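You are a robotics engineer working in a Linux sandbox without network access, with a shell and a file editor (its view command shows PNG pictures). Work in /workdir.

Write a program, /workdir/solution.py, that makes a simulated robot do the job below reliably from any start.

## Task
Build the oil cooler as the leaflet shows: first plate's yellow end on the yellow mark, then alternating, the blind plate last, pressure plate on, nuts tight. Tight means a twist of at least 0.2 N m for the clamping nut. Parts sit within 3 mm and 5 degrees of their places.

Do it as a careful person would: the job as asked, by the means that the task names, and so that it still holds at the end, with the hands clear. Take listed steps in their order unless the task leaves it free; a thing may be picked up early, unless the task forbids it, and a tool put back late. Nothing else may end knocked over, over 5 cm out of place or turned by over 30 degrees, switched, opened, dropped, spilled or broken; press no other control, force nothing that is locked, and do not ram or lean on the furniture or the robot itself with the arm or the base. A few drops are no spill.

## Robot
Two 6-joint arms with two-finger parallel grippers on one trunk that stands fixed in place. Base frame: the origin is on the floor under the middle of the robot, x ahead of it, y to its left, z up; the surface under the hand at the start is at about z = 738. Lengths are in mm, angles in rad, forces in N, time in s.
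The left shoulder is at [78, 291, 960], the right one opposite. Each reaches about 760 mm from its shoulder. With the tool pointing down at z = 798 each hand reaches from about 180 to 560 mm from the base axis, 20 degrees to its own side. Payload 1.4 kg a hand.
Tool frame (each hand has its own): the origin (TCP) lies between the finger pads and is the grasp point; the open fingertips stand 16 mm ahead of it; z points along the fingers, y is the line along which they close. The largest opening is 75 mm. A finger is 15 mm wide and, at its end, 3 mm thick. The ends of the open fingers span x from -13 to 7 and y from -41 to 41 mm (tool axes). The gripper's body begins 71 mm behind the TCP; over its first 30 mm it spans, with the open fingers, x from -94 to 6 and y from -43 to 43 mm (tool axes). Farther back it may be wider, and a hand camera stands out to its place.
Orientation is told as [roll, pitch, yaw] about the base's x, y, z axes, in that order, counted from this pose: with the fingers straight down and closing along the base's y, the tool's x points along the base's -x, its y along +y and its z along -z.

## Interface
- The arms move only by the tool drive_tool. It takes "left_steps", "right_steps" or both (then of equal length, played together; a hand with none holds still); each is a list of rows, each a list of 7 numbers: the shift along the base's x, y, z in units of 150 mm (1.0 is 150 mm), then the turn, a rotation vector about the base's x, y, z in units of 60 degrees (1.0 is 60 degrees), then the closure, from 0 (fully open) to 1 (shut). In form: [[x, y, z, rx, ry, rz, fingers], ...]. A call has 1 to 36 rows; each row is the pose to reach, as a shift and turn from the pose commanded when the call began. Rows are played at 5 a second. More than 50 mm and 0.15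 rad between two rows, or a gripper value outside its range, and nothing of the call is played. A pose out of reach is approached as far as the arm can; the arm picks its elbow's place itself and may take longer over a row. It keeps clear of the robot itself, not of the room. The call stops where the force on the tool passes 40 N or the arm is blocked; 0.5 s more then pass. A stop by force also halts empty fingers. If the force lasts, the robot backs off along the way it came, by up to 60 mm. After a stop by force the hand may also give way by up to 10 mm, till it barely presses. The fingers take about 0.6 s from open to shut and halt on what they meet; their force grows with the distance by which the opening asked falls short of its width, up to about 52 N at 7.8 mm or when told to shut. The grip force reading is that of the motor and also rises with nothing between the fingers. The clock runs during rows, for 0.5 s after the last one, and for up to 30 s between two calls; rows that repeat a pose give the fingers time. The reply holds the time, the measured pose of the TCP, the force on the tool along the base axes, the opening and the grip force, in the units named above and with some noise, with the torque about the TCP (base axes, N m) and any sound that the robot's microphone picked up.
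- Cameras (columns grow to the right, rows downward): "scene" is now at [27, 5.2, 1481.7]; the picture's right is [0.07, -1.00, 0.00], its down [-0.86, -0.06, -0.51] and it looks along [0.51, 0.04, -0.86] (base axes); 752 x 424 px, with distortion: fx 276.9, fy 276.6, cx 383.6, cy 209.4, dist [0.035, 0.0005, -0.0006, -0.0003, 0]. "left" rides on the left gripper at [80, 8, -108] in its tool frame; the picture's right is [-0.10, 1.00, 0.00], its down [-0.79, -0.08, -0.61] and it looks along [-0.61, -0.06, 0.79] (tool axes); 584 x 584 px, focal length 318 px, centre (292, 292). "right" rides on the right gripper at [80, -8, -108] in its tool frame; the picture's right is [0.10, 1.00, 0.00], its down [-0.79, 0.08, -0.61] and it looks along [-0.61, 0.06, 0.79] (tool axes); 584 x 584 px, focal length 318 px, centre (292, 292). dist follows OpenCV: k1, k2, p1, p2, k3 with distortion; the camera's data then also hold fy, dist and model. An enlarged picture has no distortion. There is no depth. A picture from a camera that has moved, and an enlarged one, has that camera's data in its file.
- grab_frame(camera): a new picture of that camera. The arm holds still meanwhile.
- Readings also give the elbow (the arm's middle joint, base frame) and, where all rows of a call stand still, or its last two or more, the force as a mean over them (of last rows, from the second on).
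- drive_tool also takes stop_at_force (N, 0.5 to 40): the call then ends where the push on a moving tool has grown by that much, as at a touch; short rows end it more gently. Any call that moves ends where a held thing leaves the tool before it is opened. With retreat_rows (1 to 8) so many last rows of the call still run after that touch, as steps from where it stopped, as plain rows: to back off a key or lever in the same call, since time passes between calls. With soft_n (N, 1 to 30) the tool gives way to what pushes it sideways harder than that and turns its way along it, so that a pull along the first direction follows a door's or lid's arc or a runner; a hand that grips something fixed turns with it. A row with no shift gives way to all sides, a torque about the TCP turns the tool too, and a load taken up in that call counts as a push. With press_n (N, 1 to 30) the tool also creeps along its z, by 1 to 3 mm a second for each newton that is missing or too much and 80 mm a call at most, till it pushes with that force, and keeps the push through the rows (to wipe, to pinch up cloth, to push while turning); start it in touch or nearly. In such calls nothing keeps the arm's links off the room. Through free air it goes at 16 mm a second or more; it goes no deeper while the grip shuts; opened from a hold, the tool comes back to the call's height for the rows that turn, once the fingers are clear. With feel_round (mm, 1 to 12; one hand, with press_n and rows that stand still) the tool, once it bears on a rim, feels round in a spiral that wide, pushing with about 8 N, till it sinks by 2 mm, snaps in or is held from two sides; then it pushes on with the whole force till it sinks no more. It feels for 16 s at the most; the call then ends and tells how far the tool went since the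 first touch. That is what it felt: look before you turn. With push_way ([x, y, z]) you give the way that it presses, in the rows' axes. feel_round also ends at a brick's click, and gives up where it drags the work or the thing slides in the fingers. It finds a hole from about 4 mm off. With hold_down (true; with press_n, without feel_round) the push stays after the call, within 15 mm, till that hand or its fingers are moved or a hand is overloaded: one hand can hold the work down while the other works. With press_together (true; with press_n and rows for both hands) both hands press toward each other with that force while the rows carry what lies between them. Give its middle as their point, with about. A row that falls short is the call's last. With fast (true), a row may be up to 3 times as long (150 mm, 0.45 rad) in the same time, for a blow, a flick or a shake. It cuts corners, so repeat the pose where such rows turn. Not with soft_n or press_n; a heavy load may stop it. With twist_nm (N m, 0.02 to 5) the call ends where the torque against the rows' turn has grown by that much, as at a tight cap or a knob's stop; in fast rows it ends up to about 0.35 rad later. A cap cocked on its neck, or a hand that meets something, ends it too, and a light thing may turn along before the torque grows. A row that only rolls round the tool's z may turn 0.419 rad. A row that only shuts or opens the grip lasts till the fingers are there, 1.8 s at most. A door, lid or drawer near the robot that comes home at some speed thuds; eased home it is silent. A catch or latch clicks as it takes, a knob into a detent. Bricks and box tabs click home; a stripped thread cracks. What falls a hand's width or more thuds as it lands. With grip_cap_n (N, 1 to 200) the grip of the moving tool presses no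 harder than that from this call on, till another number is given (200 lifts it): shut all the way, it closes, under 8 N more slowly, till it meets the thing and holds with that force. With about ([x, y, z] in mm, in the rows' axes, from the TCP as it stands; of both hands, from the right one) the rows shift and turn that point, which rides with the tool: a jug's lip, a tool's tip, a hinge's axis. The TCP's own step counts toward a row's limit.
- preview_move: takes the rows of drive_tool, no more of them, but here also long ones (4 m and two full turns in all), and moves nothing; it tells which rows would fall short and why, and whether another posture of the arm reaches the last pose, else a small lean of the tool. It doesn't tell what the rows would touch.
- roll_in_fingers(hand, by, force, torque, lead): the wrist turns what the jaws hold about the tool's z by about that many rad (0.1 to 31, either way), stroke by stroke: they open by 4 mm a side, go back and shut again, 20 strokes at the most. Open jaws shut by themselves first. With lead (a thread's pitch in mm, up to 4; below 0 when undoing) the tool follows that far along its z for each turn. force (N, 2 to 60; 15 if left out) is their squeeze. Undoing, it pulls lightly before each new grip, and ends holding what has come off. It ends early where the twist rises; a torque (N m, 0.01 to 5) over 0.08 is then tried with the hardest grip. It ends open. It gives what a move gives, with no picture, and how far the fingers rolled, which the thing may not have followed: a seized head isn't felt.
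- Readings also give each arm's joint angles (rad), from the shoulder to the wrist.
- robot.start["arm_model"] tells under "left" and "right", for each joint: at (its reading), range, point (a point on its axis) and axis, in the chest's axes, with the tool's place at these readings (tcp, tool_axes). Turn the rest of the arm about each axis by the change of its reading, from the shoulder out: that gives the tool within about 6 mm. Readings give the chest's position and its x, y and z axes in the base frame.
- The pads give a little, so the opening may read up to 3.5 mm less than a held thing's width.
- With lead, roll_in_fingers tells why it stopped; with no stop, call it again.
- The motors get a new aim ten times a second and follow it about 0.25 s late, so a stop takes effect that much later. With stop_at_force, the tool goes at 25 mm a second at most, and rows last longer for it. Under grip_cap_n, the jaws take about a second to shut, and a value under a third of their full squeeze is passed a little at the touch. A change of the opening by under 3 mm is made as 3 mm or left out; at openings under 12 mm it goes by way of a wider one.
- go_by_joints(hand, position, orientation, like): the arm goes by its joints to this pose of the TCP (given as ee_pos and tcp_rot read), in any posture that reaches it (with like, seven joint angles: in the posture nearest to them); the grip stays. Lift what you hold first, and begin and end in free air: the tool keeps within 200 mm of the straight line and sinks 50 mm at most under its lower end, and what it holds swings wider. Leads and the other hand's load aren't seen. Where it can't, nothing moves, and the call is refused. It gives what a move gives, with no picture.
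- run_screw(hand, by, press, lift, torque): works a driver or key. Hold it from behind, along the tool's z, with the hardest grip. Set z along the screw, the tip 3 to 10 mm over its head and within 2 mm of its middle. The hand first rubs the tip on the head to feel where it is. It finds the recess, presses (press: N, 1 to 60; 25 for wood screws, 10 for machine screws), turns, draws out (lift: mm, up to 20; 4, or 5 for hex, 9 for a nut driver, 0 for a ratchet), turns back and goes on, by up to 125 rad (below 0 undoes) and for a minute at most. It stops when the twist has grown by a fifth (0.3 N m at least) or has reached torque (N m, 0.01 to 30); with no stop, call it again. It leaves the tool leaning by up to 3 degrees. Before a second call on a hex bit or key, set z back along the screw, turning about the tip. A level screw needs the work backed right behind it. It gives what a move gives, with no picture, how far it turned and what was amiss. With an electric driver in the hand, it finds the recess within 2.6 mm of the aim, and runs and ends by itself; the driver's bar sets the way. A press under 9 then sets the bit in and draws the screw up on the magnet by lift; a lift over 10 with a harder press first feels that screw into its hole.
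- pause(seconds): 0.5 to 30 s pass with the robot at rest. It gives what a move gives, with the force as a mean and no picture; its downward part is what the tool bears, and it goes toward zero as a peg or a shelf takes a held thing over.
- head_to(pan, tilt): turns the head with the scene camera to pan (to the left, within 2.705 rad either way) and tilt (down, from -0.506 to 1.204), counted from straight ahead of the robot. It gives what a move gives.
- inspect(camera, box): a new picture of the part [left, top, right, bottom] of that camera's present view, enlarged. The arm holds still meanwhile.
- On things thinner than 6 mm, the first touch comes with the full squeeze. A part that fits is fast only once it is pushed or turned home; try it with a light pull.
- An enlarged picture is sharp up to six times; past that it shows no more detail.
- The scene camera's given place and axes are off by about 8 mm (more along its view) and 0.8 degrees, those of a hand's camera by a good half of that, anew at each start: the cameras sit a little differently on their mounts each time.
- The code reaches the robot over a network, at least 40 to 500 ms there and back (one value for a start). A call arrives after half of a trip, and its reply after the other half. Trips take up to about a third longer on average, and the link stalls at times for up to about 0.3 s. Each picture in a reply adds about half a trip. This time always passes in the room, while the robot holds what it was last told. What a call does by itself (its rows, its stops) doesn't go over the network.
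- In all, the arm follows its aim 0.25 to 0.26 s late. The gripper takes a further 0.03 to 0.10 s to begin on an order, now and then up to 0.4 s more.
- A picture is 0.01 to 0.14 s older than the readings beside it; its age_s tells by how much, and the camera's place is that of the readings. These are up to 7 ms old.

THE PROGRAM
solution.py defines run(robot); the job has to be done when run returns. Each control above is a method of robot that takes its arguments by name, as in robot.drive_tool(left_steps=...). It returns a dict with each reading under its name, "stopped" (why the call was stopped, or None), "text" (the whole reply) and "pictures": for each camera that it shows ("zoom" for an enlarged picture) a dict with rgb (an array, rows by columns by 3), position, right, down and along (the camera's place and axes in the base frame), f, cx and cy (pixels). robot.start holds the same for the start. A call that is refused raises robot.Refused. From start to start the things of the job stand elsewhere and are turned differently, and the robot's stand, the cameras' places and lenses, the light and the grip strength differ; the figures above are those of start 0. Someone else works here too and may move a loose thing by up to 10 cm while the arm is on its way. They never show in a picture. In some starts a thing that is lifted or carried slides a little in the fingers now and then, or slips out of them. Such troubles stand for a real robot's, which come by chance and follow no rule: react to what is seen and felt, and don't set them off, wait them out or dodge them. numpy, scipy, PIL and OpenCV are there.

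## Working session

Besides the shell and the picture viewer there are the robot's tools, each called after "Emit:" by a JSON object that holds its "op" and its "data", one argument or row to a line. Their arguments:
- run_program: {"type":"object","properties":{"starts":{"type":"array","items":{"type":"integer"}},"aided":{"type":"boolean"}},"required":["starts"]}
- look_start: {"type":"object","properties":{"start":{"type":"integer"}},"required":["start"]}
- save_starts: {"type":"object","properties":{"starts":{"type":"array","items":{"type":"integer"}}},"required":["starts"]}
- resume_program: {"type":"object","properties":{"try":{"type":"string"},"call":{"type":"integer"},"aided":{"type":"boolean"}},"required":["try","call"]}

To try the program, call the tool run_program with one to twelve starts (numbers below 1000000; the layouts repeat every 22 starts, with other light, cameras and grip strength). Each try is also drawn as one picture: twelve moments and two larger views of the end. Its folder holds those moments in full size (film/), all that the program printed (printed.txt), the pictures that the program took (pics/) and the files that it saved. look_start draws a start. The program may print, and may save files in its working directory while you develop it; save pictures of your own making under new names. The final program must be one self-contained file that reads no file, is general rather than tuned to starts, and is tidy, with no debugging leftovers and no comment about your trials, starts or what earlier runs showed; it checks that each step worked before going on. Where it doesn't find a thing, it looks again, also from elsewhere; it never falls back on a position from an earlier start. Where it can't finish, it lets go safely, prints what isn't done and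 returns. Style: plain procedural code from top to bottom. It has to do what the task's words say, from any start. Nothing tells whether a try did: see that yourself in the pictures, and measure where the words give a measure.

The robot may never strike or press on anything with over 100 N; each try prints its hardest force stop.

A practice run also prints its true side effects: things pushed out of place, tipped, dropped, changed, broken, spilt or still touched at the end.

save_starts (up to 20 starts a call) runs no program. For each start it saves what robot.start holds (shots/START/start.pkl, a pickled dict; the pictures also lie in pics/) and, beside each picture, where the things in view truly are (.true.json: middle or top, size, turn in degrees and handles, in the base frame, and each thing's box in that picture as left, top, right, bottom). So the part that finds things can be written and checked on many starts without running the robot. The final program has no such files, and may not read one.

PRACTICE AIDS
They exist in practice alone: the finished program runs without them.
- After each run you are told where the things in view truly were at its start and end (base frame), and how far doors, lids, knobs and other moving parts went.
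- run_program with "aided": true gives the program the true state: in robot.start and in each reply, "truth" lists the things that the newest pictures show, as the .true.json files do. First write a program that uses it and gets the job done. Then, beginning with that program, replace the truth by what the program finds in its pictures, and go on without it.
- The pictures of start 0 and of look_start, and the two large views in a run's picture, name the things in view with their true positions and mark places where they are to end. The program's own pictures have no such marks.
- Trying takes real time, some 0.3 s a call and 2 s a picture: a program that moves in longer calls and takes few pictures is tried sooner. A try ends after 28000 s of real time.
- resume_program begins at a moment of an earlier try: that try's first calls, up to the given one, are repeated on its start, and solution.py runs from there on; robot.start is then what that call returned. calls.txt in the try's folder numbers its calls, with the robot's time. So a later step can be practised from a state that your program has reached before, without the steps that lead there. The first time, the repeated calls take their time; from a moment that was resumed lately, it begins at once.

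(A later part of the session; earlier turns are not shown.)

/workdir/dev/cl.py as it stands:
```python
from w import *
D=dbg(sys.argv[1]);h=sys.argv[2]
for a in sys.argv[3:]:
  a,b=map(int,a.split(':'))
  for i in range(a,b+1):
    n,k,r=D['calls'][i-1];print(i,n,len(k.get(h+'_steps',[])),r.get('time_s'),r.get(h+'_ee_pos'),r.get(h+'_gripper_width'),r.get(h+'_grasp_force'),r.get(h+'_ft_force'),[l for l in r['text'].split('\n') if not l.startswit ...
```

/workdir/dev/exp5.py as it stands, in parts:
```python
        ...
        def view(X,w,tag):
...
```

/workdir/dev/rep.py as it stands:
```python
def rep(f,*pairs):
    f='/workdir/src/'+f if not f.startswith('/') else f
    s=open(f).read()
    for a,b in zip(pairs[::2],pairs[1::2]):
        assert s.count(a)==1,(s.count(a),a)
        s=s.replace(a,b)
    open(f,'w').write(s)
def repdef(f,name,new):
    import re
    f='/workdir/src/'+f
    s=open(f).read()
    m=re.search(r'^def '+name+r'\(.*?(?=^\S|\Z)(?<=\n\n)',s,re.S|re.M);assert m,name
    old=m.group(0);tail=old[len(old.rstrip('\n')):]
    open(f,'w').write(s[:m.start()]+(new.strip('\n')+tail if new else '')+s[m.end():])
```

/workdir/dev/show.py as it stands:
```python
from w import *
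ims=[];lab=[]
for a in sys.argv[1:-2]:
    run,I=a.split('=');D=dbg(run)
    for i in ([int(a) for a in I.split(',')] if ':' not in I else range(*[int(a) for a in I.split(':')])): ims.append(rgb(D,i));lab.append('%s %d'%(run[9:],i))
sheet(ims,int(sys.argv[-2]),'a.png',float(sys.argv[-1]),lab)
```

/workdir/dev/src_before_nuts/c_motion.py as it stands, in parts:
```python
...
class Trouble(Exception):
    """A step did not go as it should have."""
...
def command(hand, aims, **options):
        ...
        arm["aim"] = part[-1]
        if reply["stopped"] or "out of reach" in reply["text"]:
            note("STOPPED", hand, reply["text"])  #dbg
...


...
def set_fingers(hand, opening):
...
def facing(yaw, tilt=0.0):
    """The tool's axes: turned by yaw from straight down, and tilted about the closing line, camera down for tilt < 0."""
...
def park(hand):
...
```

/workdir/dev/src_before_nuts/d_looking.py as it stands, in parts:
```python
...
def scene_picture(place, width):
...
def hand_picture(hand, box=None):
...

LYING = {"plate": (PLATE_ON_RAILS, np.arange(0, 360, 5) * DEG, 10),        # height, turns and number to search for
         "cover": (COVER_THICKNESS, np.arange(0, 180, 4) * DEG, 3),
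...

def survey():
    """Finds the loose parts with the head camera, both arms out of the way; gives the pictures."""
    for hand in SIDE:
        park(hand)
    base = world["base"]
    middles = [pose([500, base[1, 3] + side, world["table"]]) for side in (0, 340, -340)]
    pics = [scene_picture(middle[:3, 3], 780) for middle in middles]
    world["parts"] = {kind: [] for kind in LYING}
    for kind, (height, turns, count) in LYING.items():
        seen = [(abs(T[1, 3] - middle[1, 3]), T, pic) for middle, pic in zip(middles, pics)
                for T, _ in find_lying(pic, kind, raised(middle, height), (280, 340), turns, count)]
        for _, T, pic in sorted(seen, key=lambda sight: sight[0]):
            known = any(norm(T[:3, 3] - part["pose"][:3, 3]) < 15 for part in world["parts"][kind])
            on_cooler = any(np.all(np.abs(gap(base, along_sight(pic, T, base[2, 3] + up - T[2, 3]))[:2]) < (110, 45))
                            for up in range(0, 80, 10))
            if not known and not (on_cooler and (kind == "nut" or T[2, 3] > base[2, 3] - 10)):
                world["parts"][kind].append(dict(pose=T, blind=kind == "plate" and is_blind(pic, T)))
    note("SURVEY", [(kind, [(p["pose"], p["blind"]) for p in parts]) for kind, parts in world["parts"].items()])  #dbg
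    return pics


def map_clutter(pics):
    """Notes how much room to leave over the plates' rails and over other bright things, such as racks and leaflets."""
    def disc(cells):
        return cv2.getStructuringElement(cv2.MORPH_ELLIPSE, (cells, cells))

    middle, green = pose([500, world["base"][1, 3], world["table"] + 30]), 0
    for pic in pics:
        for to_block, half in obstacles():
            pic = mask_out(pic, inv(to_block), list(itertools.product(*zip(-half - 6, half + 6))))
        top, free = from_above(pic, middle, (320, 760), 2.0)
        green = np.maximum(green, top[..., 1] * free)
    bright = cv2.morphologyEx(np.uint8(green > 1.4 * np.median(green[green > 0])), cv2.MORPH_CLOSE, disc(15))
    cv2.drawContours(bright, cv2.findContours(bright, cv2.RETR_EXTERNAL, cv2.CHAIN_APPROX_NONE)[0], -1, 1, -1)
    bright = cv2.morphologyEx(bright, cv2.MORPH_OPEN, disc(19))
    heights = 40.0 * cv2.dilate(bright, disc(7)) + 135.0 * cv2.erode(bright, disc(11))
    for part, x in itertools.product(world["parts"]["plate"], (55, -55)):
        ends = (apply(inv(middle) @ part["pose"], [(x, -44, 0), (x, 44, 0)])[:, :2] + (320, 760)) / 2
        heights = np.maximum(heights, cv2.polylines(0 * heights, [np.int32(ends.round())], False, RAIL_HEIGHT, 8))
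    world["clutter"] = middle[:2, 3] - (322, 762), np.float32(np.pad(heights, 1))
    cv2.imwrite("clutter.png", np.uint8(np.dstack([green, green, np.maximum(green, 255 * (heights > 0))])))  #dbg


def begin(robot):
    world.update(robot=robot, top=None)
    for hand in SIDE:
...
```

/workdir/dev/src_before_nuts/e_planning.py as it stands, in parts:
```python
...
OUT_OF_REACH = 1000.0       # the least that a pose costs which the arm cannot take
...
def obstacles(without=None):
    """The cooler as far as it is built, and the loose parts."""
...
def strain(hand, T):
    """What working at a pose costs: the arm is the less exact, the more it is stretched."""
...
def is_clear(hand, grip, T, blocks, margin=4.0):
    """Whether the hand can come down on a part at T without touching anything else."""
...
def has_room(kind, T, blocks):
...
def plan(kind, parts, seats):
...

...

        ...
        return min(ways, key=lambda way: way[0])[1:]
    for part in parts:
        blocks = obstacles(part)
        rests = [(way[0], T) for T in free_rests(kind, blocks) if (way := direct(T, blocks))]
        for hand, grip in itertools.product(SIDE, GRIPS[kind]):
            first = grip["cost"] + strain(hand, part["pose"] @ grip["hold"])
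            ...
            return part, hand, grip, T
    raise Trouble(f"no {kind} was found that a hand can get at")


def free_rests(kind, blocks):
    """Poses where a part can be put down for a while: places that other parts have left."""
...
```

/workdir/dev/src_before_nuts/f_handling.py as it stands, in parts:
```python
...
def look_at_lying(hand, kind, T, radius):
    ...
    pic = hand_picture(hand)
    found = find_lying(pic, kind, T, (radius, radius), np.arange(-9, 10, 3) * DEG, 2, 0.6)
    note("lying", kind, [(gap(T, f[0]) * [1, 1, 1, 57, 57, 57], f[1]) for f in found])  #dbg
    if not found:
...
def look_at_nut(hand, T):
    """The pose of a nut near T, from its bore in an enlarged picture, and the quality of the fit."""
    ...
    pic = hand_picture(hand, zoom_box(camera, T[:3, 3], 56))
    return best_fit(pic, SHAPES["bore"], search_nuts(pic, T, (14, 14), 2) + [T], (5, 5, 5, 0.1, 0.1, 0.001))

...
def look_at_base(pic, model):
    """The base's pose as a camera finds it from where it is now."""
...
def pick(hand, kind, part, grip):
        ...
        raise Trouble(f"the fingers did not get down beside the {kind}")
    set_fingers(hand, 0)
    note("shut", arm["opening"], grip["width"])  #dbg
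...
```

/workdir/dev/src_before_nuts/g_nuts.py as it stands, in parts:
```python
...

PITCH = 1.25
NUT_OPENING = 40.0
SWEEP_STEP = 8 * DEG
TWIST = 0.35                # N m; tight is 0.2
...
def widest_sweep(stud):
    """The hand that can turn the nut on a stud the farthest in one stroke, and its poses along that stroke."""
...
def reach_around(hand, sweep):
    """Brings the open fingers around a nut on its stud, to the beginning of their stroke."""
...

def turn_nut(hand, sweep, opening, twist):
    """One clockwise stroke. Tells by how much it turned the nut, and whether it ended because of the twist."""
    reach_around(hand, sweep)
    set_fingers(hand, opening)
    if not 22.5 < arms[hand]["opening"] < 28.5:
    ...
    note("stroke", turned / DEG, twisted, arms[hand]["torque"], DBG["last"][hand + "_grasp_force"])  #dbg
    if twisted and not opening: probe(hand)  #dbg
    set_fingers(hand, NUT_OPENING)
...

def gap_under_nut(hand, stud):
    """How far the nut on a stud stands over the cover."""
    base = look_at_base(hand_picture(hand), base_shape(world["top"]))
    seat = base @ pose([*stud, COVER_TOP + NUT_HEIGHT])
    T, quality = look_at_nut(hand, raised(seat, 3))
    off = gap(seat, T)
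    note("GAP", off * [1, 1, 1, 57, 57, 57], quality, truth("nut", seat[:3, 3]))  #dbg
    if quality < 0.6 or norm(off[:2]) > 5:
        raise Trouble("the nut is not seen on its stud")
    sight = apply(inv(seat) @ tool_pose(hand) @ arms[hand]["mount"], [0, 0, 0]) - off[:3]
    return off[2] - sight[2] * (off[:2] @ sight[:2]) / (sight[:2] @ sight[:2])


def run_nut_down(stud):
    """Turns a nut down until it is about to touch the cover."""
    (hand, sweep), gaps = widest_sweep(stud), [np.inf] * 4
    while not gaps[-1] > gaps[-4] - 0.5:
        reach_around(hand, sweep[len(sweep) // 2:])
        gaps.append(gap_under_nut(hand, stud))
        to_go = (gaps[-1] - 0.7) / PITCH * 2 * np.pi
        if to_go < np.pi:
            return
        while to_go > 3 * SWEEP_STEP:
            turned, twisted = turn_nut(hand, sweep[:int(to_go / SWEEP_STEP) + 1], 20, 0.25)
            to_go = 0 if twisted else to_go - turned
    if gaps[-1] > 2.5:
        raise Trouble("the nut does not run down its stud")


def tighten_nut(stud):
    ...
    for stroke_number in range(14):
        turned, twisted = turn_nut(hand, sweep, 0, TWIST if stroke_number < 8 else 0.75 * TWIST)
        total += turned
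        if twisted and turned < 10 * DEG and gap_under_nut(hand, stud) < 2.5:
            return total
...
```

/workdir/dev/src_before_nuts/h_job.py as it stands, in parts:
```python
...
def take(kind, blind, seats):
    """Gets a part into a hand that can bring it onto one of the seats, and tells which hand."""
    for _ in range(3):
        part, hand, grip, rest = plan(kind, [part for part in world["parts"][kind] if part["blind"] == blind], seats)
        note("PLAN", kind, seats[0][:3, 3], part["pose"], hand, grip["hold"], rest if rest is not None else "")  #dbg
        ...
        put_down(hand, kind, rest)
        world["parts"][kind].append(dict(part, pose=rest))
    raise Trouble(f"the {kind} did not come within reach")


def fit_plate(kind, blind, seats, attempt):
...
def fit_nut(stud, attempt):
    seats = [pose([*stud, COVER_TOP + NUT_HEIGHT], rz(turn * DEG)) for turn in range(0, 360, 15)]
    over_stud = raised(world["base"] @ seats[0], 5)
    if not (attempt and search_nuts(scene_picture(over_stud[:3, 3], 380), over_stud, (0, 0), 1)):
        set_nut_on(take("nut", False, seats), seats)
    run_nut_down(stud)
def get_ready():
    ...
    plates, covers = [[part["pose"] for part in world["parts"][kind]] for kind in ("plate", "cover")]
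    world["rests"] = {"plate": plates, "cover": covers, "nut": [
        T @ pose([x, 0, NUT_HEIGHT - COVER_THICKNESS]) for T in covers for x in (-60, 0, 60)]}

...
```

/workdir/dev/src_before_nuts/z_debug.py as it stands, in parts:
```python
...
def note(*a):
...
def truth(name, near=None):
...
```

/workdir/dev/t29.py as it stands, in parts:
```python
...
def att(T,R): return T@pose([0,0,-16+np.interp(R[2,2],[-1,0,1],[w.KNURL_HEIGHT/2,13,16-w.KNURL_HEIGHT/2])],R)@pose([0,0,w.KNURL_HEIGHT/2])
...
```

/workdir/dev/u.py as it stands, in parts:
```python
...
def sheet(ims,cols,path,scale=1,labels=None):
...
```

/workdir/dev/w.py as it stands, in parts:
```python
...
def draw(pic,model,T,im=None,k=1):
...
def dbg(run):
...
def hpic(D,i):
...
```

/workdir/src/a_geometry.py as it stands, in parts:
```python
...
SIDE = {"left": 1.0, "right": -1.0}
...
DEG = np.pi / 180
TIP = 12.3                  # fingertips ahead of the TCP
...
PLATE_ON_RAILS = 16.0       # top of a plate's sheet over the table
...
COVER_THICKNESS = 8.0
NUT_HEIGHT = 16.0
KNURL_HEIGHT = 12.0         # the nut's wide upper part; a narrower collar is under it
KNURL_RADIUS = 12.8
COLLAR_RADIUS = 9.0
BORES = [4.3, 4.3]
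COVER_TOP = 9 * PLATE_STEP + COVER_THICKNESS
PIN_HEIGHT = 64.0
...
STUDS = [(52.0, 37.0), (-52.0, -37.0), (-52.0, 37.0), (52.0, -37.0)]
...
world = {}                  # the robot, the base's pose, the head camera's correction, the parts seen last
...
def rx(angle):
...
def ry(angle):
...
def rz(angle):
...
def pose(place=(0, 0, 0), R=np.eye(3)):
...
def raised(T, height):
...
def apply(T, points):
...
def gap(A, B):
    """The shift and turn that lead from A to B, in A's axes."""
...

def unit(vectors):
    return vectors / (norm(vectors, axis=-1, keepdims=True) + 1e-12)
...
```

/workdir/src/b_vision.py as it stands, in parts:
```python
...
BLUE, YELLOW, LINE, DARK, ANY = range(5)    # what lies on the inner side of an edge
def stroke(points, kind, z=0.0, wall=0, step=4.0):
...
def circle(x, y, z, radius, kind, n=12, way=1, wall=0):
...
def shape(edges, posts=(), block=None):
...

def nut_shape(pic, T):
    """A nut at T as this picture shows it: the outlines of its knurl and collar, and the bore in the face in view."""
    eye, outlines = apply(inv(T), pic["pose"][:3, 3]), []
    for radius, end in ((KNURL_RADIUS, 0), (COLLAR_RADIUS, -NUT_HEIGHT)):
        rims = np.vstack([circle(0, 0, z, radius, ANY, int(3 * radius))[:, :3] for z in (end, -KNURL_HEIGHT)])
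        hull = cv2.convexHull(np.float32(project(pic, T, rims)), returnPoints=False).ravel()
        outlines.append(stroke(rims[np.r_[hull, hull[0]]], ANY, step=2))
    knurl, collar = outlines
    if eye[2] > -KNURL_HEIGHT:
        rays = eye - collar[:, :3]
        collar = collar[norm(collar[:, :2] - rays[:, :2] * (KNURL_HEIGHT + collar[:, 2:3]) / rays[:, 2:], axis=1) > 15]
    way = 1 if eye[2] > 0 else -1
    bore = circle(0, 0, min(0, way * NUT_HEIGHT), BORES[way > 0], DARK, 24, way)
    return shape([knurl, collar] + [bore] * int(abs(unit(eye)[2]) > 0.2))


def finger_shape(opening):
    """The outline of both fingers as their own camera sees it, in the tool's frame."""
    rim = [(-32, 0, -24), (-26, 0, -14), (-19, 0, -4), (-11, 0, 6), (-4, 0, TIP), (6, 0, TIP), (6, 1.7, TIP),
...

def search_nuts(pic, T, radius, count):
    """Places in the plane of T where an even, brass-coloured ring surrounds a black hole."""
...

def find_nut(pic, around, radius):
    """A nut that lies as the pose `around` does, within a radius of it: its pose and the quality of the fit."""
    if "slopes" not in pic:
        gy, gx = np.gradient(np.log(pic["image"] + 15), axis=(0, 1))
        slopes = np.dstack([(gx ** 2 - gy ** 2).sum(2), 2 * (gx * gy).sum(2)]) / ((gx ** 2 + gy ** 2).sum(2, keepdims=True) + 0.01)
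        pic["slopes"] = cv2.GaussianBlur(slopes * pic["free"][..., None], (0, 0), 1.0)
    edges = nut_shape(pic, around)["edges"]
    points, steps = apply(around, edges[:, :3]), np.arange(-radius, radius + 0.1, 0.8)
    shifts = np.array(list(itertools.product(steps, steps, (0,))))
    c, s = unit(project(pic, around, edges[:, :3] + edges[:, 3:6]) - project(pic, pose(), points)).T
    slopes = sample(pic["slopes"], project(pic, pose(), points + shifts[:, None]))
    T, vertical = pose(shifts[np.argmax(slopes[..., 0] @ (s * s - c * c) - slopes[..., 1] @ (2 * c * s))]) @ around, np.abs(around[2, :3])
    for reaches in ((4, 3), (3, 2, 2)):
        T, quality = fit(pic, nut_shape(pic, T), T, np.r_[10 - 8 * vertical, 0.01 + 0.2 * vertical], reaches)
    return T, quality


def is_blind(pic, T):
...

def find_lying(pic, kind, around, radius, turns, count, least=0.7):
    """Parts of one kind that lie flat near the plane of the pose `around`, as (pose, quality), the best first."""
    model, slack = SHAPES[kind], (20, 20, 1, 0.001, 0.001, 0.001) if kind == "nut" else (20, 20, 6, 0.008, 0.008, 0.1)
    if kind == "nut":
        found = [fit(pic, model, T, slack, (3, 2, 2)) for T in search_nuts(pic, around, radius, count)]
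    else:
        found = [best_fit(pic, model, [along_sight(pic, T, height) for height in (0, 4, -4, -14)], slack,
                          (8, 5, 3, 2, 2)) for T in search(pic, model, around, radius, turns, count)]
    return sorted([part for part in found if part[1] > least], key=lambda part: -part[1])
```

View /workdir/dev/a.png

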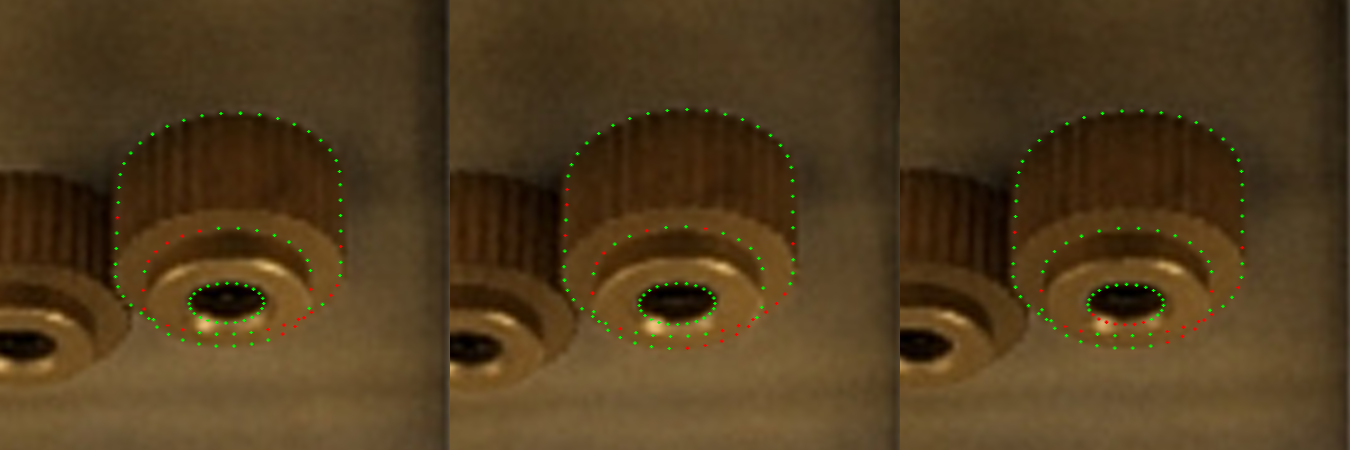

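```bash
cd /workdir/dev; cat > ed.py <<'E'
from rep import *
repdef('b_vision.py','nut_shape','''
def nut_shape(pic, T):
    """A nut at T as this picture shows it: the outlines of its knurl and collar, and the face that is in view."""
    eye, edges = apply(inv(T), pic["pose"][:3, 3]), []
    for radius, end in ((KNURL_RADIUS, 0), (9.2, -NUT_HEIGHT)):
        rims = np.vstack([circle(0, 0, z, radius, ANY, int(3 * radius))[:, :3] for z in (end, -KNURL_HEIGHT)])
        hull = cv2.convexHull(np.float32(project(pic, T, rims)), returnPoints=False).ravel()
        edges.append(stroke(rims[np.r_[hull, hull[0]]], ANY, step=2))
    if eye[2] > -KNURL_HEIGHT:
        collar = edges[1][:, :3]
        passing = collar - (eye - collar) * (KNURL_HEIGHT + collar[:, 2:]) / (eye - collar)[:, 2:]
        edges[1] = edges[1][norm(passing[:, :2], axis=1) > KNURL_RADIUS + 2]
    if abs(unit(eye)[2]) > 0.2:
        way, face, mouth = (1, 0, 0) if eye[2] > 0 else (-1, -KNURL_HEIGHT, 1 - NUT_HEIGHT)
        rim = circle(0, 0, face, KNURL_RADIUS, ANY, 38)
        edges += [rim[rim[:, :2] @ unit(eye[:2]) > 2], circle(0, 0, mouth, 4.2, DARK, 24, way)]
    return shape(edges)
''')
rep('a_geometry.py','COLLAR_RADIUS = 9.0\nBORES = [4.3, 4.3]\n','')
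E
python ed.py; cat > t30.py <<'E'
from t29 import *
ATT=[[np.eye(3)],[rx(np.pi)],[rz(a*DEG)@ry(np.pi/2) for a in range(0,360,20)]]
for run,i,p,T,u in C:
    t0=time.time();r=[max(find_nut(p,att(T,R),20 if len(a)>1 else 25)[1] for R in a) for a in ATT]
    print(run[9:],i,p['cam'][0],u*1,np.array(r),round(time.time()-t0,1),end=' | ')
E
python t30.py
```

```text
5 41 l 0 [0.83 0.53 0.5 ] 0.5 | 5 42 l 0 [0.88 0.4  0.48] 0.6 | 5 43 r 0 [0.91 0.45 0.42] 0.5 | 5 44 r 0 [0.87 0.54 0.48] 0.5 | 5 45 l 0 [0.92 0.39 0.43] 0.5 | 5 46 l 0 [0.95 0.47 0.38] 0.5 | 5 52 s 0 [0.98 0.44 0.4 ] 0.5 | 5 53 s 0 [0.96 0.44 0.56] 0.5 | 5 54 s 0 [0.97 0.43 0.35] 0.5 | 5 55 s 0 [0.99 0.45 0.68] 0.5 | 7 44 r 0 [0.84 0.49 0.39] 0.6 | 7 45 r 0 [0.87 0.49 0.43] 0.6 | 7 47 r 0 [0.87 0.52 0.59] 0.6 | 7 48 r 0 [0.81 0.41 0.49] 0.6 | 7 50 l 0 [0.89 0.5  0.5 ] 0.7 | 7 51 l 0 [0.91 0.47 0.43] 0.7 | 7 57 s 0 [0.97 0.55 0.37] 0.6 | 7 58 s 0 [0.97 0.44 0.41] 0.6 | 7 59 s 0 [0.97 0.41 0.39] 0.6 | 7 60 s 0 [0.98 0.41 0.36] 0.6 | 3 41 l 0 [0.89 0.54 0.55] 0.7 | 3 42 l 0 [0.89 0.53 0.46] 0.7 | 3 44 l 0 [0.94 0.54 0.46] 0.7 | 3 45 l 0 [0.88 0.42 0.43] 0.6 | 3 47 r 0 [0.9  0.43 0.43] 0.6 | 3 48 r 0 [0.94 0.59 0.53] 0.5 | 3 49 r 0 [0.91 0.58 0.48] 0.6 | 3 55 s 0 [0.96 0.43 0.37] 0.6 | 3 56 s 0 [1.   0.43 0.7 ] 0.6 | 3 57 s 0 [0.98 0.46 0.35] 0.5 | 3 58 s 0 [0.98 0.44 0.55] 0.5 | 8 41 l 0 [0.19 0.19 0.14] 0.6 | 8 42 r 0 [0.98 0.49 0.47] 0.5 | 8 43 r 0 [0.96 0.56 0.44] 0.6 | 8 44 r 0 [0.94 0.47 0.43] 0.6 | 8 46 l 0 [0.08 0.08 0.19] 0.6 | 8 51 s 0 [0.99 0.43 0.36] 0.5 | 8 52 s 0 [1.   0.43 0.52] 0.5 | 8 53 s 0 [0.97 0.55 0.38] 0.5 | 8 54 s 0 [0.98 0.59 0.38] 0.6 | 7 113 l 0 [0.89 0.57 0.54] 0.6 | 7 114 l 0 [0.88 0.41 0.44] 0.5 | 7 182 r 0 [0.85 0.46 0.43] 0.6 | 7 183 r 0 [0.94 0.48 0.51] 0.6 | 7 189 r 0 [0.86 0.46 0.43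] 0.6 | 7 190 r 0 [0.84 0.48 0.37] 0.5 | 7 196 r 1 [0.67 0.86 0.5 ] 0.5 | 7 201 r 1 [0.68 0.87 0.5 ] 0.5 | 7 206 r 1 [0.68 0.84 0.49] 0.5 | 2 130 l 0 [0.86 0.35 0.48] 0.5 | 2 131 l 0 [0.82 0.37 0.47] 0.5 | 2 141 l 0 [0.87 0.43 0.39] 0.5 | 2 142 l 0 [0.85 0.47 0.37] 0.5 | 
```

```bash
cd /workdir/dev; python cl.py 026_start7 left 173:184 | cut -c1-220; python show.py 026_start7=43,51,52,49 4 0.7
```

```text
173 grab_frame 0 None None None None None ['taken']
174 drive_tool 6 307.6 [386.0, 7.2, 865.9] 0.0 42.1 [0.8, -1.1, -1.9] ['stopped in row 3 (left hand): the held thing left the tool; the commanded pose is now the measured one']
175 drive_tool 1 308.7 [386.3, 7.6, 865.4] 0.0 42.2 [0.0, 0.6, -0.4] []
176 pause 0 310.2 [386.3, 7.6, 865.4] 0.0 42.4 [-0.8, -0.2, 0.6] []
177 drive_tool 2 311.6 [386.3, 7.6, 865.5] 10.0 0.2 [0.5, 0.4, -0.7] []
178 drive_tool 5 313.6 [387.0, 6.3, 819.8] 10.0 0.0 [1.0, -0.4, -0.5] []
179 drive_tool 23 319.2 [188.4, 531.1, 934.4] 10.0 0.2 [-1.8, -2.2, -0.3] []
180 drive_tool 16 323.8 [487.9, 395.6, 748.2] 40.0 0.1 [0.7, -0.3, 2.3] ['stops so far: 1, the hardest at 40 N', 'stopped in row 16 (left hand): the force on the tool passed its limit at 40 N (the readings are from after
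181 pause 0 325.3 [487.9, 395.6, 748.2] 40.0 0.1 [-0.7, 1.0, 2.2] ['stops so far: 1, the hardest at 40 N']
182 drive_tool 2 326.9 [488.8, 392.8, 748.9] 49.8 0.1 [0.6, -1.1, 1.4] ['stops so far: 1, the hardest at 40 N']
183 drive_tool 11 330.0 [487.9, 394.0, 885.5] 50.0 0.1 [-0.3, -0.4, -2.5] ['stops so far: 1, the hardest at 40 N']
184 drive_tool 15 334.0 [185.8, 532.0, 1008.9] 50.0 0.1 [0.8, 2.3, 0.4] ['stops so far: 1, the hardest at 40 N']
```

View /workdir/dev/a.png

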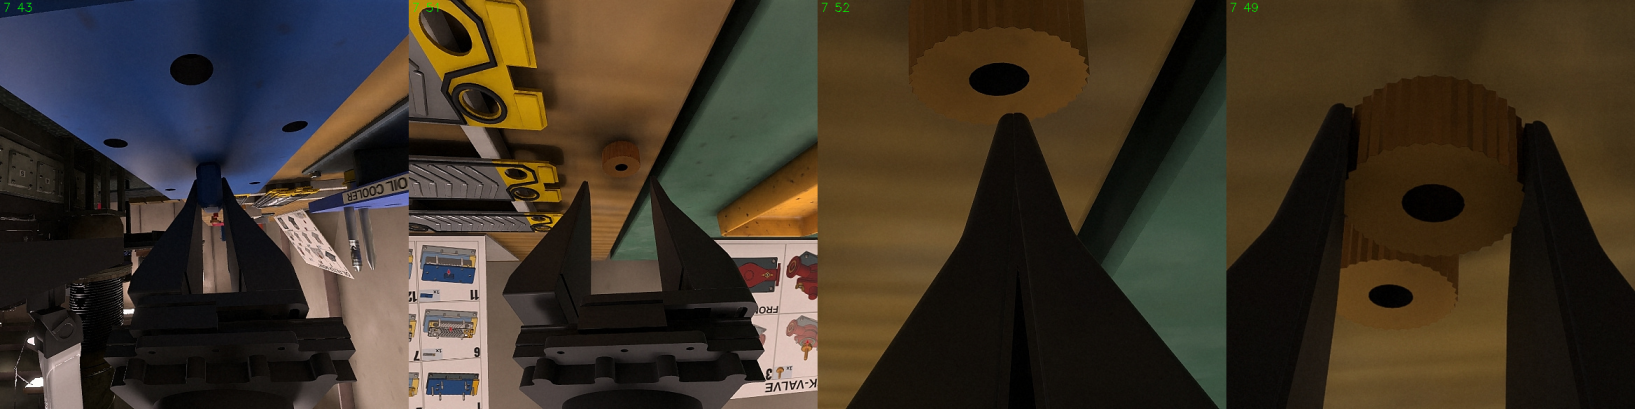

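```bash
cd /workdir/dev; cat > ed.py <<'E'
from rep import *
rep('a_geometry.py','''def unit(vectors):''','''def tilt_of(T):
    return np.arccos(np.clip(T[2, 2], -1, 1))


def resting_nut(spot, R):
    """The pose of a nut with the axes R that touches the floor, with the middle of its knurl over a spot there."""
    rims = [(KNURL_RADIUS, 0), (KNURL_RADIUS, KNURL_HEIGHT), (COLLAR_RADIUS, NUT_HEIGHT)]
    height = max(radius * np.sin(tilt_of(R)) + depth * R[2, 2] for radius, depth in rims)
    return pose(np.add(spot, [*R[:2, 2] * KNURL_HEIGHT / 2, height]), R)


def unit(vectors):''','KNURL_RADIUS = 12.8\n','KNURL_RADIUS = 12.8\nCOLLAR_RADIUS = 9.2\n')
rep('b_vision.py','(9.2, -NUT_HEIGHT)','(COLLAR_RADIUS, -NUT_HEIGHT)','def search_nuts(','def search_bores(')
repdef('b_vision.py','find_nut','''
def find_nut(pic, around, radius):
    """A nut that lies as the pose `around` does, within a radius of it: its pose and the quality of the fit."""
    if "slopes" not in pic:
        gy, gx = np.gradient(np.log(pic["image"] + 15), axis=(0, 1))
        slopes = ((gx + 1j * gy) ** 2).sum(2) / ((gx ** 2 + gy ** 2).sum(2) + 0.01) * pic["free"]
        pic["slopes"] = cv2.GaussianBlur(np.dstack([slopes.real, slopes.imag]), (0, 0), 1.0)
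    edges, steps = nut_shape(pic, around)["edges"], np.arange(-radius, radius + 0.1, 0.8)
    shifts = np.array(list(itertools.product(steps, steps, (0,))))
    c, s = unit(project(pic, around, edges[:, :3] + edges[:, 3:6]) - project(pic, around, edges[:, :3])).T
    slopes = sample(pic["slopes"], project(pic, pose(), apply(around, edges[:, :3]) + shifts[:, None]))
    T = pose(shifts[np.argmax(slopes[..., 0] @ (s * s - c * c) - slopes[..., 1] @ (2 * c * s))]) @ around
    slack = [10, 10, 2] + [0.01] * 3 if abs(around[2, 2]) > 0.99 else [3] * 3 + [0.2] * 3
    for reaches in ((4, 3), (3, 2, 2)):
        T, quality = fit(pic, nut_shape(pic, T), T, slack, reaches)
    return T, quality
''')
repdef('b_vision.py','find_lying','''
def find_lying(pic, kind, around, radius, turns, count, least=0.7):
    """Plates or covers near the plane of the pose `around`, as (pose, quality), the best first."""
    model, found = SHAPES[kind], []
    for T in search(pic, model, around, radius, turns, count):
        guesses = [along_sight(pic, T, height) for height in (0, 4, -4, -14)]
        flat = best_fit(pic, model, guesses, (20, 20, 6, 0.008, 0.008, 0.1), (8, 5, 3, 2, 2))
        leaning = flat if flat[1] > 0.85 else best_fit(
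            pic, model, [T @ pose(R=ry(slope)) for slope in (0, 0.15, -0.15)], (20, 20, 15, 0.2, 0.2, 0.1),
            (12, 8, 8, 5, 3, 2, 2))
        found.append(leaning if leaning[1] > flat[1] + 0.07 else flat)
    return sorted([part for part in found if part[1] > least], key=lambda part: -part[1])
''')
rep('c_motion.py','''        if reply["stopped"] or "out of reach" in reply["text"]:''','''        if reply["stopped"] or "out of reach" in reply["text"] or norm(gap(arm["aim"], arm["read"])[:3]) > 35:''')
s=open('/workdir/src/d_looking.py').read()
a=s.index('LYING = {');b=s.index('def map_clutter')
s=s[:a]+'''def survey():
    """Finds the loose parts with the head camera, both arms out of the way; gives the pictures."""
    for hand in SIDE:
        park(hand)
    base = world["base"]
    middles = [pose([500, base[1, 3] + side, world["table"]]) for side in (0, 340, -340)]
    views = [(middle, scene_picture(middle[:3, 3], 780)) for middle in middles]
    world["parts"] = {"plate": [], "cover": [], "nut": []}
    for kind, height, turns, count in (("plate", PLATE_ON_RAILS, np.arange(0, 360, 5) * DEG, 10),
                                       ("cover", COVER_THICKNESS, np.arange(0, 180, 4) * DEG, 3)):
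        seen = [(abs(T[1, 3] - middle[1, 3]), T, pic) for middle, pic in views
                for T, _ in find_lying(pic, kind, raised(middle, height), (280, 340), turns, count)]
        for _, T, pic in sorted(seen, key=lambda sight: sight[0]):
            known = any(norm(T[:3, 3] - part["pose"][:3, 3]) < 15 for part in world["parts"][kind])
            on_cooler = any(np.all(np.abs(gap(base, along_sight(pic, T, base[2, 3] + up - T[2, 3]))[:2]) < (110, 45))
                            for up in range(0, 80, 10))
            if not known and not (on_cooler and T[2, 3] > base[2, 3] - 10):
                world["parts"][kind].append(dict(pose=T, blind=kind == "plate" and is_blind(pic, T)))
    survey_nuts(views)
    note("SURVEY", [(kind, [(p["pose"], p["blind"]) for p in parts]) for kind, parts in world["parts"].items()], world["studs taken"])  #dbg
    return [pic for _, pic in views]


def nut_sightings(views):
    """Spots on the table or on the fitted cover where there may be a nut, the likeliest first."""
    floors = [(middle, pic, (280, 220)) for middle, pic in views]
    if world["top"] and world["top"][0] == "cover":
        floors.insert(0, (raised(world["base"], COVER_TOP), views[0][1], (110, 55)))
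    for finder, height in ((search_bores, NUT_HEIGHT), (search_brass, 10)):
        for floor, pic, radius in floors:
            yield from (raised(T, -height)[:3, 3] for T in finder(pic, raised(floor, height), radius, 6))


def survey_nuts(views):
    """Looks closely at each sighting until all nuts are found, and notes which of them are on studs."""
    attitudes = [rz(yaw * DEG) @ ry(tilt * DEG) for tilt in (0, 180, 90, 45, 140)
                 for yaw in range(0, 360, 20 if tilt % 180 else 360)]
    nuts, world["studs taken"] = [], []
    for spot in nut_sightings(views):
        if any(norm(T[:2, 3] - spot[:2]) < 18 for T in nuts):
            continue
        pic, best = scene_picture(spot, 380), (None, 0.0)
        for R in attitudes:
            if best[1] < 0.88:
                best = max(best, find_nut(pic, resting_nut(spot, R), 12), key=lambda result: result[1])
        note("sighting", spot, *best)  #dbg
        if best[1] > 0.72 and all(norm((best[0] - T)[:3, 3]) > 8 for T in nuts):
            nuts.append(best[0])
        if len(nuts) == len(STUDS):
            break
    for T in nuts:
        under = [stud for stud in STUDS if norm(gap(world["base"], T)[:2] - stud) < 11 and tilt_of(T) < 25 * DEG]
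        world["studs taken"] += under
        if not under:
            world["parts"]["nut"].append(dict(pose=T, blind=False))


'''+s[b:]
s=s.replace('world.update(robot=robot, top=None)','world.update(robot=robot, top=None, misses=[])')
open('/workdir/src/d_looking.py','w').write(s)
rep('f_handling.py','search_nuts(pic, T, (14, 14), 2) + [T]','search_bores(pic, T, (14, 14), 2) + [raised(T, up) for up in (0, 2, -2, 4, -4)]',
'''    found = find_lying(pic, kind, T, (radius, radius), np.arange(-9, 10, 3) * DEG, 2, 0.6)
''','''    if kind == "nut":
        found = [nut for nut in [find_nut(pic, T, radius)] if nut[1] > 0.62]
    else:
        found = find_lying(pic, kind, T, (radius, radius), np.arange(-9, 10, 3) * DEG, 2, 0.6)
''','''    if kind == "nut":
        T, quality = look_at_nut''','''    if kind == "nut" and not arm["grip"]["final"]:
        return 0.0
    if kind == "nut":
        T, quality = look_at_nut''',
'''    return best_fit(pic, SHAPES["bore"], search_bores(pic, T, (14, 14), 2) + [raised(T, up) for up in (0, 2, -2, 4, -4)], (5, 5, 5, 0.1, 0.1, 0.001))''',
'''    guesses = search_bores(pic, T, (14, 14), 2) + [raised(T, height) for height in (0, 2, -2, 4, -4)]
    return best_fit(pic, SHAPES["bore"], guesses, (5, 5, 5, 0.1, 0.1, 0.001))''')
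rep('e_planning.py','''def free_rests(kind, blocks):''','''def plan_righting(part):
    """A move that tips a fallen nut toward upright, or at least brings it to where a hand can do so."""
    def around(nut, yaw, tilt):
        R = facing(yaw, tilt)
        return pose(apply(nut, [0, 0, -KNURL_HEIGHT / 2]) - R @ [1, 0, TIP - 2], R)

    def grip_on(nut, yaw, tilt):
        return dict(hold=inv(nut) @ around(nut, yaw, tilt), up=nut[2, :3], width=26, opening=40, final=False)

    T, blocks = part["pose"], obstacles(part)
    yaws, tilts = np.arange(0, 360, 15) * DEG, np.arange(-42, 31, 12) * DEG
    across = yaws if abs(T[2, 2]) > 0.99 else np.arctan2(T[1, 2], T[0, 2]) + np.array([0, np.pi])
    ways = []
    for hand in SIDE:
        places = sorted(((sum(strain(hand, around(rest, yaw, tilt)) for tilt in tilts[[0, -1]])
                          + norm((rest - T)[:3, 3]) / 100, rest, yaw) for rest in world["rests"]["nut"] for yaw in yaws
                         if has_room("nut", rest, blocks)), key=lambda place: place[0])
        place = next((place for place in places if place[0] < OUT_OF_REACH and all(
            is_clear(hand, grip_on(*place[1:], tilt), place[1], blocks, 7) for tilt in tilts[[0, -1]])), None)
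        for yaw, tilt, end in itertools.product(across, tilts, tilts) if place else ():
            grip = grip_on(T, yaw, tilt)
            rest = resting_nut(apply(place[1], [0, 0, -NUT_HEIGHT]), facing(place[2], end) @ grip["hold"][:3, :3].T)
            quarters = np.searchsorted([33, 112], tilt_of(rest) / DEG)
            ways.append((place[0] + strain(hand, T @ grip["hold"]) + 100 * quarters
                         + abs(tilt_of(rest) / DEG - 90 * quarters), hand, grip, rest))
    for cost, hand, grip, rest in sorted(ways, key=lambda way: way[0]):
        if cost < OUT_OF_REACH and is_clear(hand, grip, T, blocks):
            return part, hand, grip, rest
    return None


def free_rests(kind, blocks):''',
'''    raise Trouble(f"no {kind} was found that a hand can get at")''','''    for part in parts:
        if kind == "nut" and (way := plan_righting(part)):
            return way
    raise Trouble(f"no {kind} was found that a hand can get at")''')
rep('h_job.py','''    over_stud = raised(world["base"] @ seats[0], 5)
    if not (attempt and search_nuts(scene_picture(over_stud[:3, 3], 380), over_stud, (0, 0), 1)):
''','''    if stud not in world["studs taken"]:
''','''    for _ in range(3):
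        part, hand''','''    for _ in range(6):
        part, hand''','''        world["parts"][kind].append(dict(part, pose=rest))
''','''        world["parts"][kind].append(dict(part, pose=rest))
        if kind == "nut":
            survey()
''','''    world["rests"] = {"plate": plates, "cover": covers, "nut": [
        T @ pose([x, 0, NUT_HEIGHT - COVER_THICKNESS]) for T in covers for x in (-60, 0, 60)]}''',
'''    spots = [T[:2, 3] for T in plates] + [apply(T, [x, 0, 0])[:2] for T in covers for x in (-70, 0, 70)]
    world["rests"] = dict(plate=plates, cover=covers, nut=[pose([*spot, world["table"] + NUT_HEIGHT]) for spot in spots])''')
E
python ed.py; grep -E 'GAP|stroke' ../runs/025_start7/notes.txt | sed -E 's/  +/ /g' | cut -c1-140 | head -40;  grep -E 'GAP' ../runs/025_start2/notes.txt | sed -E 's/  +/ /g' | cut -c1-140 | head
```

```text
[c425 p121 556s] GAP [-1.45 0.17 9.05 0.35 -0.04 0. ] 1.00 (((497.00, 52.00, 842.00), -111.00, 0))
[c428 p121 564s] stroke 151.73 False [0.07 0.11 0.06] 32.40
[c434 p121 575s] stroke 151.45 False [ 0.07 -0.01 0.03] 32.70
[c439 p121 586s] stroke 151.57 False [ 0.05 -0.03 0.02] 32.40
[c443 p121 597s] stroke 151.79 False [ 0.11 -0.15 0.04] 32.20
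[c447 p121 606s] stroke 151.75 False [ 0.05 -0.08 0.06] 32.50
[c451 p121 617s] stroke 151.66 False [ 0. -0.26 0.07] 33.00
[c457 p121 629s] stroke 151.84 False [ 0. -0.15 0.08] 32.80
[c463 p121 642s] stroke 151.86 False [ 0. -0.15 0.07] 32.80
[c467 p121 653s] stroke 152.05 False [ 0.05 -0.12 0.05] 32.70
[c471 p121 666s] stroke 151.50 False [0.14 0.09 0.01] 32.60
[c475 p121 679s] stroke 151.80 False [-0.03 -0.26 0.05] 31.40
[c479 p121 693s] stroke 151.61 False [ 0.01 -0.28 0.05] 31.60
[c483 p121 707s] stroke 151.50 False [0.08 0.07 0.04] 31.70
[c487 p121 719s] stroke 151.63 False [ 0. -0.25 0.08] 31.70
[c491 p121 732s] stroke 151.87 False [-0.06 -0.26 0.07] 31.80
[c495 p121 750s] stroke 151.83 False [-0.03 -0.1 -0.08] 32.90
[c499 p121 771s] stroke 142.02 False [ 0.05 -0.13 0.31] 35.20
[c503 p123 777s] GAP [-1.55 -0.99 0.21 0.72 -0.06 0. ] 0.95 (((497.00, 52.00, 834.00), 82.00, 1))
[c506 p123 792s] stroke 150.14 False [ 0.01 -0.18 0.19] 34.60
[c510 p123 808s] stroke 109.69 False [ 0. -0.12 0.31] 30.70
[c514 p125 814s] GAP [-1.42 -0.93 0.36 0.9 -0.05 0. ] 0.95 (((497.00, 52.00, 834.00), 73.00, 1))
[c517 p125 829s] stroke 149.71 False [-0.01 -0.19 0.33] 31.50
[c522 p125 848s] stroke 126.06 False [ 0.03 -0.19 0.32] 33.70
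[c526 p127 855s] GAP [-1.53 -1.1 0.08 0.72 -0.06 0. ] 0.96 (((497.00, 52.00, 834.00), 64.00, 1))
[c529 p127 871s] stroke 150.70 False [ 0.04 -0.08 0.27] 32.20
[c547 p133 907s] GAP [-1.42 -1. 0.35 0.76 0.14 -0. ] 0.95 (((497.00, 52.00, 834.00), 57.00, 1))
[c550 p133 913s] stroke 3.98 True [-0.05 0.04 -0.06] 32.20
[c554 p135 918s] GAP [-1.51 -1.09 -0.14 0.55 -0.15 -0. ] 0.98 (((497.00, 52.00, 834.00), 56.00, 1))
[c558 p135 925s] stroke 4.42 True [ 0. -0.07 -0.03] 32.30
[c562 p137 929s] GAP [-1.28 -0.92 0.37 0.75 0.02 -0. ] 0.97 (((497.00, 52.00, 834.00), 56.00, 1))
[c566 p137 943s] stroke 151.24 False [ 0.04 -0.16 0.08] 33.40
[c572 p137 958s] stroke 109.92 False [ 0.05 -0.1 0.35] 34.10
[c576 p139 964s] GAP [-1.51 -1.04 0.23 0.68 0.06 0. ] 0.96 (((497.00, 52.00, 834.00), 51.00, 1))
[c599 p145 995s] GAP [-1.31 -0.83 0.33 0.89 0. -0. ] 0.96 (((497.00, 52.00, 834.00), 50.00, 1))
[c602 p145 1002s] stroke 11.65 True [-0.03 -0.02 -0.04] 30.70
[c607 p147 1007s] GAP [-1.46 -1.07 0.53 0.65 0.15 -0. ] 0.97 (((497.00, 52.00, 834.00), 50.00, 1))
[c612 p147 1024s] stroke 150.59 False [ 0.05 -0.18 0.17] 33.10
[c630 p153 1058s] GAP [-1.24 -0.97 0.32 0.79 0.17 -0. ] 0.97 (((497.00, 52.00, 834.00), 46.00, 1))
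[c650 p159 1098s] GAP [-1.46 -0.93 0.35 0.75 -0.01 -0. ] 0.97 (((497.00, 52.00, 834.00), 45.00, 1))
[c464 p138 595s] GAP [-1.08 -1.29 6.81 0.4 0.02 0. ] 1.00 (((491.00, 153.00, 855.00), 0.00, 0))
[c507 p140 746s] GAP [-1.07 -0.92 -0.36 0.48 0.03 0. ] 0.88 (((491.00, 153.00, 848.00), 8.00, 0))
[c533 p149 774s] GAP [-7.06 -8.98 4.41 -0.08 0.32 0. ] 0.77 (((574.00, 56.00, 855.00), -143.00, 0))
[c550 p155 799s] GAP [-7.54 -9.52 4.21 -0.04 0.39 0. ] 0.76 (((574.00, 56.00, 855.00), -143.00, 0))
[c566 p161 820s] GAP [-7.67 -9.7 4.31 -0.29 -0.03 0. ] 0.73 (((574.00, 56.00, 855.00), -143.00, 0))
[c581 p167 842s] GAP [-6.82 -9.64 4.27 -0.19 0.27 0. ] 0.74 (((574.00, 56.00, 855.00), -143.00, 0))
[c598 p173 864s] GAP [-6.58 -8.32 4.69 -0.15 0.22 0. ] 0.83 (((574.00, 56.00, 855.00), -143.00, 0))
[c613 p179 886s] GAP [-6.26 -8.71 4.58 0.02 0.36 0. ] 0.75 (((574.00, 56.00, 855.00), -143.00, 0))
[c627 p185 906s] GAP [-5.81 -7.32 4.9 -0.01 0.21 0. ] 0.79 (((574.00, 56.00, 855.00), -143.00, 0))
[c642 p191 925s] GAP [-6.34 -7.98 4.76 0.05 0.12 0. ] 0.79 (((574.00, 56.00, 855.00), -143.00, 0))
```

```bash
cd /workdir/dev; cat > ed.py <<'E'
from rep import *
repdef('g_nuts.py','gap_under_nut','''
def gap_under_nut(hand, stud):
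    """How far the nut on a stud stands over the cover."""
    base = look_at_base(hand_picture(hand), base_shape(world["top"]))
    seat = base @ pose([*stud, COVER_TOP + NUT_HEIGHT])
    T, quality = look_at_nut(hand, raised(seat, 4))
    off = gap(seat, T)
    note("GAP", off * [1, 1, 1, 57, 57, 57], quality, truth("nut", seat[:3, 3]))  #dbg
    if quality < 0.6 or norm(off[:2]) > 6:
        raise Trouble("the nut is not seen on its stud")
    return off[2]
''')
repdef('g_nuts.py','run_nut_down','''
def run_nut_down(stud):
    """Turns a nut down until it is about to touch the cover."""
    (hand, sweep), gaps, twisted = widest_sweep(stud), [np.inf] * 4, False
    while not gaps[-1] > gaps[-4] - 0.5:
        reach_around(hand, sweep[len(sweep) // 2:])
        gaps.append(gap_under_nut(hand, stud))
        if gaps[-1] < (3 if twisted else 1.8):
            return
        to_go = (min(gaps[-1], THREAD) - 0.5) / PITCH * 2 * np.pi
        while to_go > 3 * SWEEP_STEP:
            turned, twisted = turn_nut(hand, sweep[:int(to_go / SWEEP_STEP) + 1], 0.3)
            to_go = 0 if twisted else to_go - turned
    if gaps[-1] > 3:
        raise Trouble("the nut does not run down its stud")
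''')
rep('g_nuts.py','def turn_nut(hand, sweep, opening, twist):','def turn_nut(hand, sweep, twist):','set_fingers(hand, opening)','set_fingers(hand, 0)','if twisted and not opening: probe','if twisted: probe',
'turn_nut(hand, sweep, 0, TWIST','turn_nut(hand, sweep, TWIST','gap_under_nut(hand, stud) < 2.5','gap_under_nut(hand, stud) < 3','PITCH = 1.25\n','PITCH = 1.25\nTHREAD = 7.7                # how far a nut runs down its stud\n')
E
python ed.py; cat > t31.py <<'E'
from w import *
D=dbg('025_start2');ims=[]
for i in (149,155,161,167):
    B=[t for t in D['trace'] if t['tag']=='base' and t['pic']==i-1][0]['T'];p=hpic(D,i)
    seat=B@pose([-52,-37,60]);T=raised(seat,4)
    G=search_bores(p,T,(14,14),2)+[raised(T,h) for h in (0,2,-2,4,-4)]
    for g in G:
        a,q=fit(p,SHAPES['bore'],g,(5,5,5,.1,.1,.001));print(i,gap(seat,g)[:3],gap(seat,a)*[1,1,1,57,57,57],round(q,2))
    a,q=best_fit(p,SHAPES['bore'],G,(5,5,5,.1,.1,.001));ims.append(draw(p,SHAPES['bore'],a))
    p=hpic(D,i-1)
    for h in (0,4,8):
        a,q=find_nut(p,raised(seat,h),8);print('  full',gap(seat,a)[:3],q)
sheet(ims[:2]+[draw(p,nut_shape(p,a),a)],3,'a.png',.9)
E
python t31.py
```

```text
149 [ -6.06 -11.03   4.  ] [-0.53 -3.07  6.78  0.7  -0.32 -0.  ] 1.0
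149 [-0.06 -0.03  4.  ] [ 0.28  1.61  3.73  3.73 -5.2   0.  ] 0.25
149 [-0.09 -0.05  6.  ] [-0.11 -2.53  6.97  0.79 -0.39  0.  ] 1.0
149 [-0.03 -0.02  2.  ] [-1.46 -2.    1.47 -1.85  2.74  0.  ] 0.29
149 [-0.13 -0.06  8.  ] [-0.09 -2.49  6.98  0.8  -0.41 -0.  ] 1.0
149 [-0.  0.  0.] [ 1.48  2.39  0.93 -1.75  0.22  0.  ] 0.18
  full [-5.27 -7.79  0.07] 0.373410701751709
  full [ 0.12 -2.2   7.02] 0.8657097220420837
  full [ 0.32 -1.93  7.11] 0.8713509440422058
155 [ -8.06 -10.03   4.  ] [-1.91 -2.2   6.77  0.68 -0.38  0.  ] 1.0
155 [-0.06 -0.03  4.  ] [ 0.32  0.82  3.79  1.69 -1.35  0.  ] 0.14
155 [-0.09 -0.05  6.  ] [0.06 1.24 7.18 1.95 1.28 0.  ] 0.09
155 [-0.03 -0.02  2.  ] [-0.02 -0.68  2.66  2.65 -0.51  0.  ] 0.24
155 [-0.12 -0.07  8.  ] [-1.41 -1.55  6.99  0.79 -0.48 -0.  ] 1.0
155 [0. 0. 0.] [-0.33 -0.03 -0.61  1.96  0.65  0.  ] 0.1
  full [-7.7  -8.15 -0.2 ] 0.444638729095459
  full [-1.   -1.12  7.1 ] 0.8552970290184021
  full [-0.8  -0.84  7.19] 0.845657229423523
161 [ -9.06 -10.03   4.  ] [-2.86 -1.69  6.88  0.69 -0.4  -0.  ] 1.0
161 [-0.06 -0.03  4.  ] [ 0.48  0.86  3.51  0.8  -2.13 -0.  ] 0.2
161 [-0.09 -0.05  6.  ] [-0.   -0.22  6.18  0.09  0.24 -0.  ] 0.03
161 [-0.03 -0.02  2.  ] [ 0.67 -0.38  2.74  1.54  2.05  0.  ] 0.22
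161 [-0.12 -0.06  8.  ] [-2.4  -1.1   7.09  0.8  -0.49 -0.  ] 1.0
161 [0. 0. 0.] [-0.42  0.28 -0.09  0.68 -0.11 -0.  ] 0.07
  full [-7.58 -6.37  0.43] 0.3676207959651947
  full [-2.22 -0.83  7.01] 0.8860400915145874
  full [-2.03 -0.58  7.09] 0.8745698928833008
167 [-9.06 -9.03  4.  ] [-2.6  -1.58  6.82  0.69 -0.29 -0.  ] 1.0
167 [-0.06 -0.03  4.  ] [ 0.81  0.71  3.38  1.61 -2.2  -0.  ] 0.16
167 [-0.09 -0.04  6.  ] [-2.16 -1.01  7.03  0.8  -0.35 -0.  ] 1.0
167 [-0.03 -0.01  2.  ] [ 1.79 -0.08  3.11  0.49 -2.05  0.  ] 0.26
167 [-0.12 -0.06  8.  ] [-2.15 -1.    7.03  0.81 -0.36 -0.  ] 1.0
167 [-0.  0.  0.] [-0.31  0.22 -0.13  0.31  0.41  0.  ] 0.08
  full [-6.44 -5.44  0.72] 0.4107062518596649
  full [-1.9  -0.61  7.09] 0.895963728427887
  full [-1.87 -0.58  7.11] 0.8961107730865479
```

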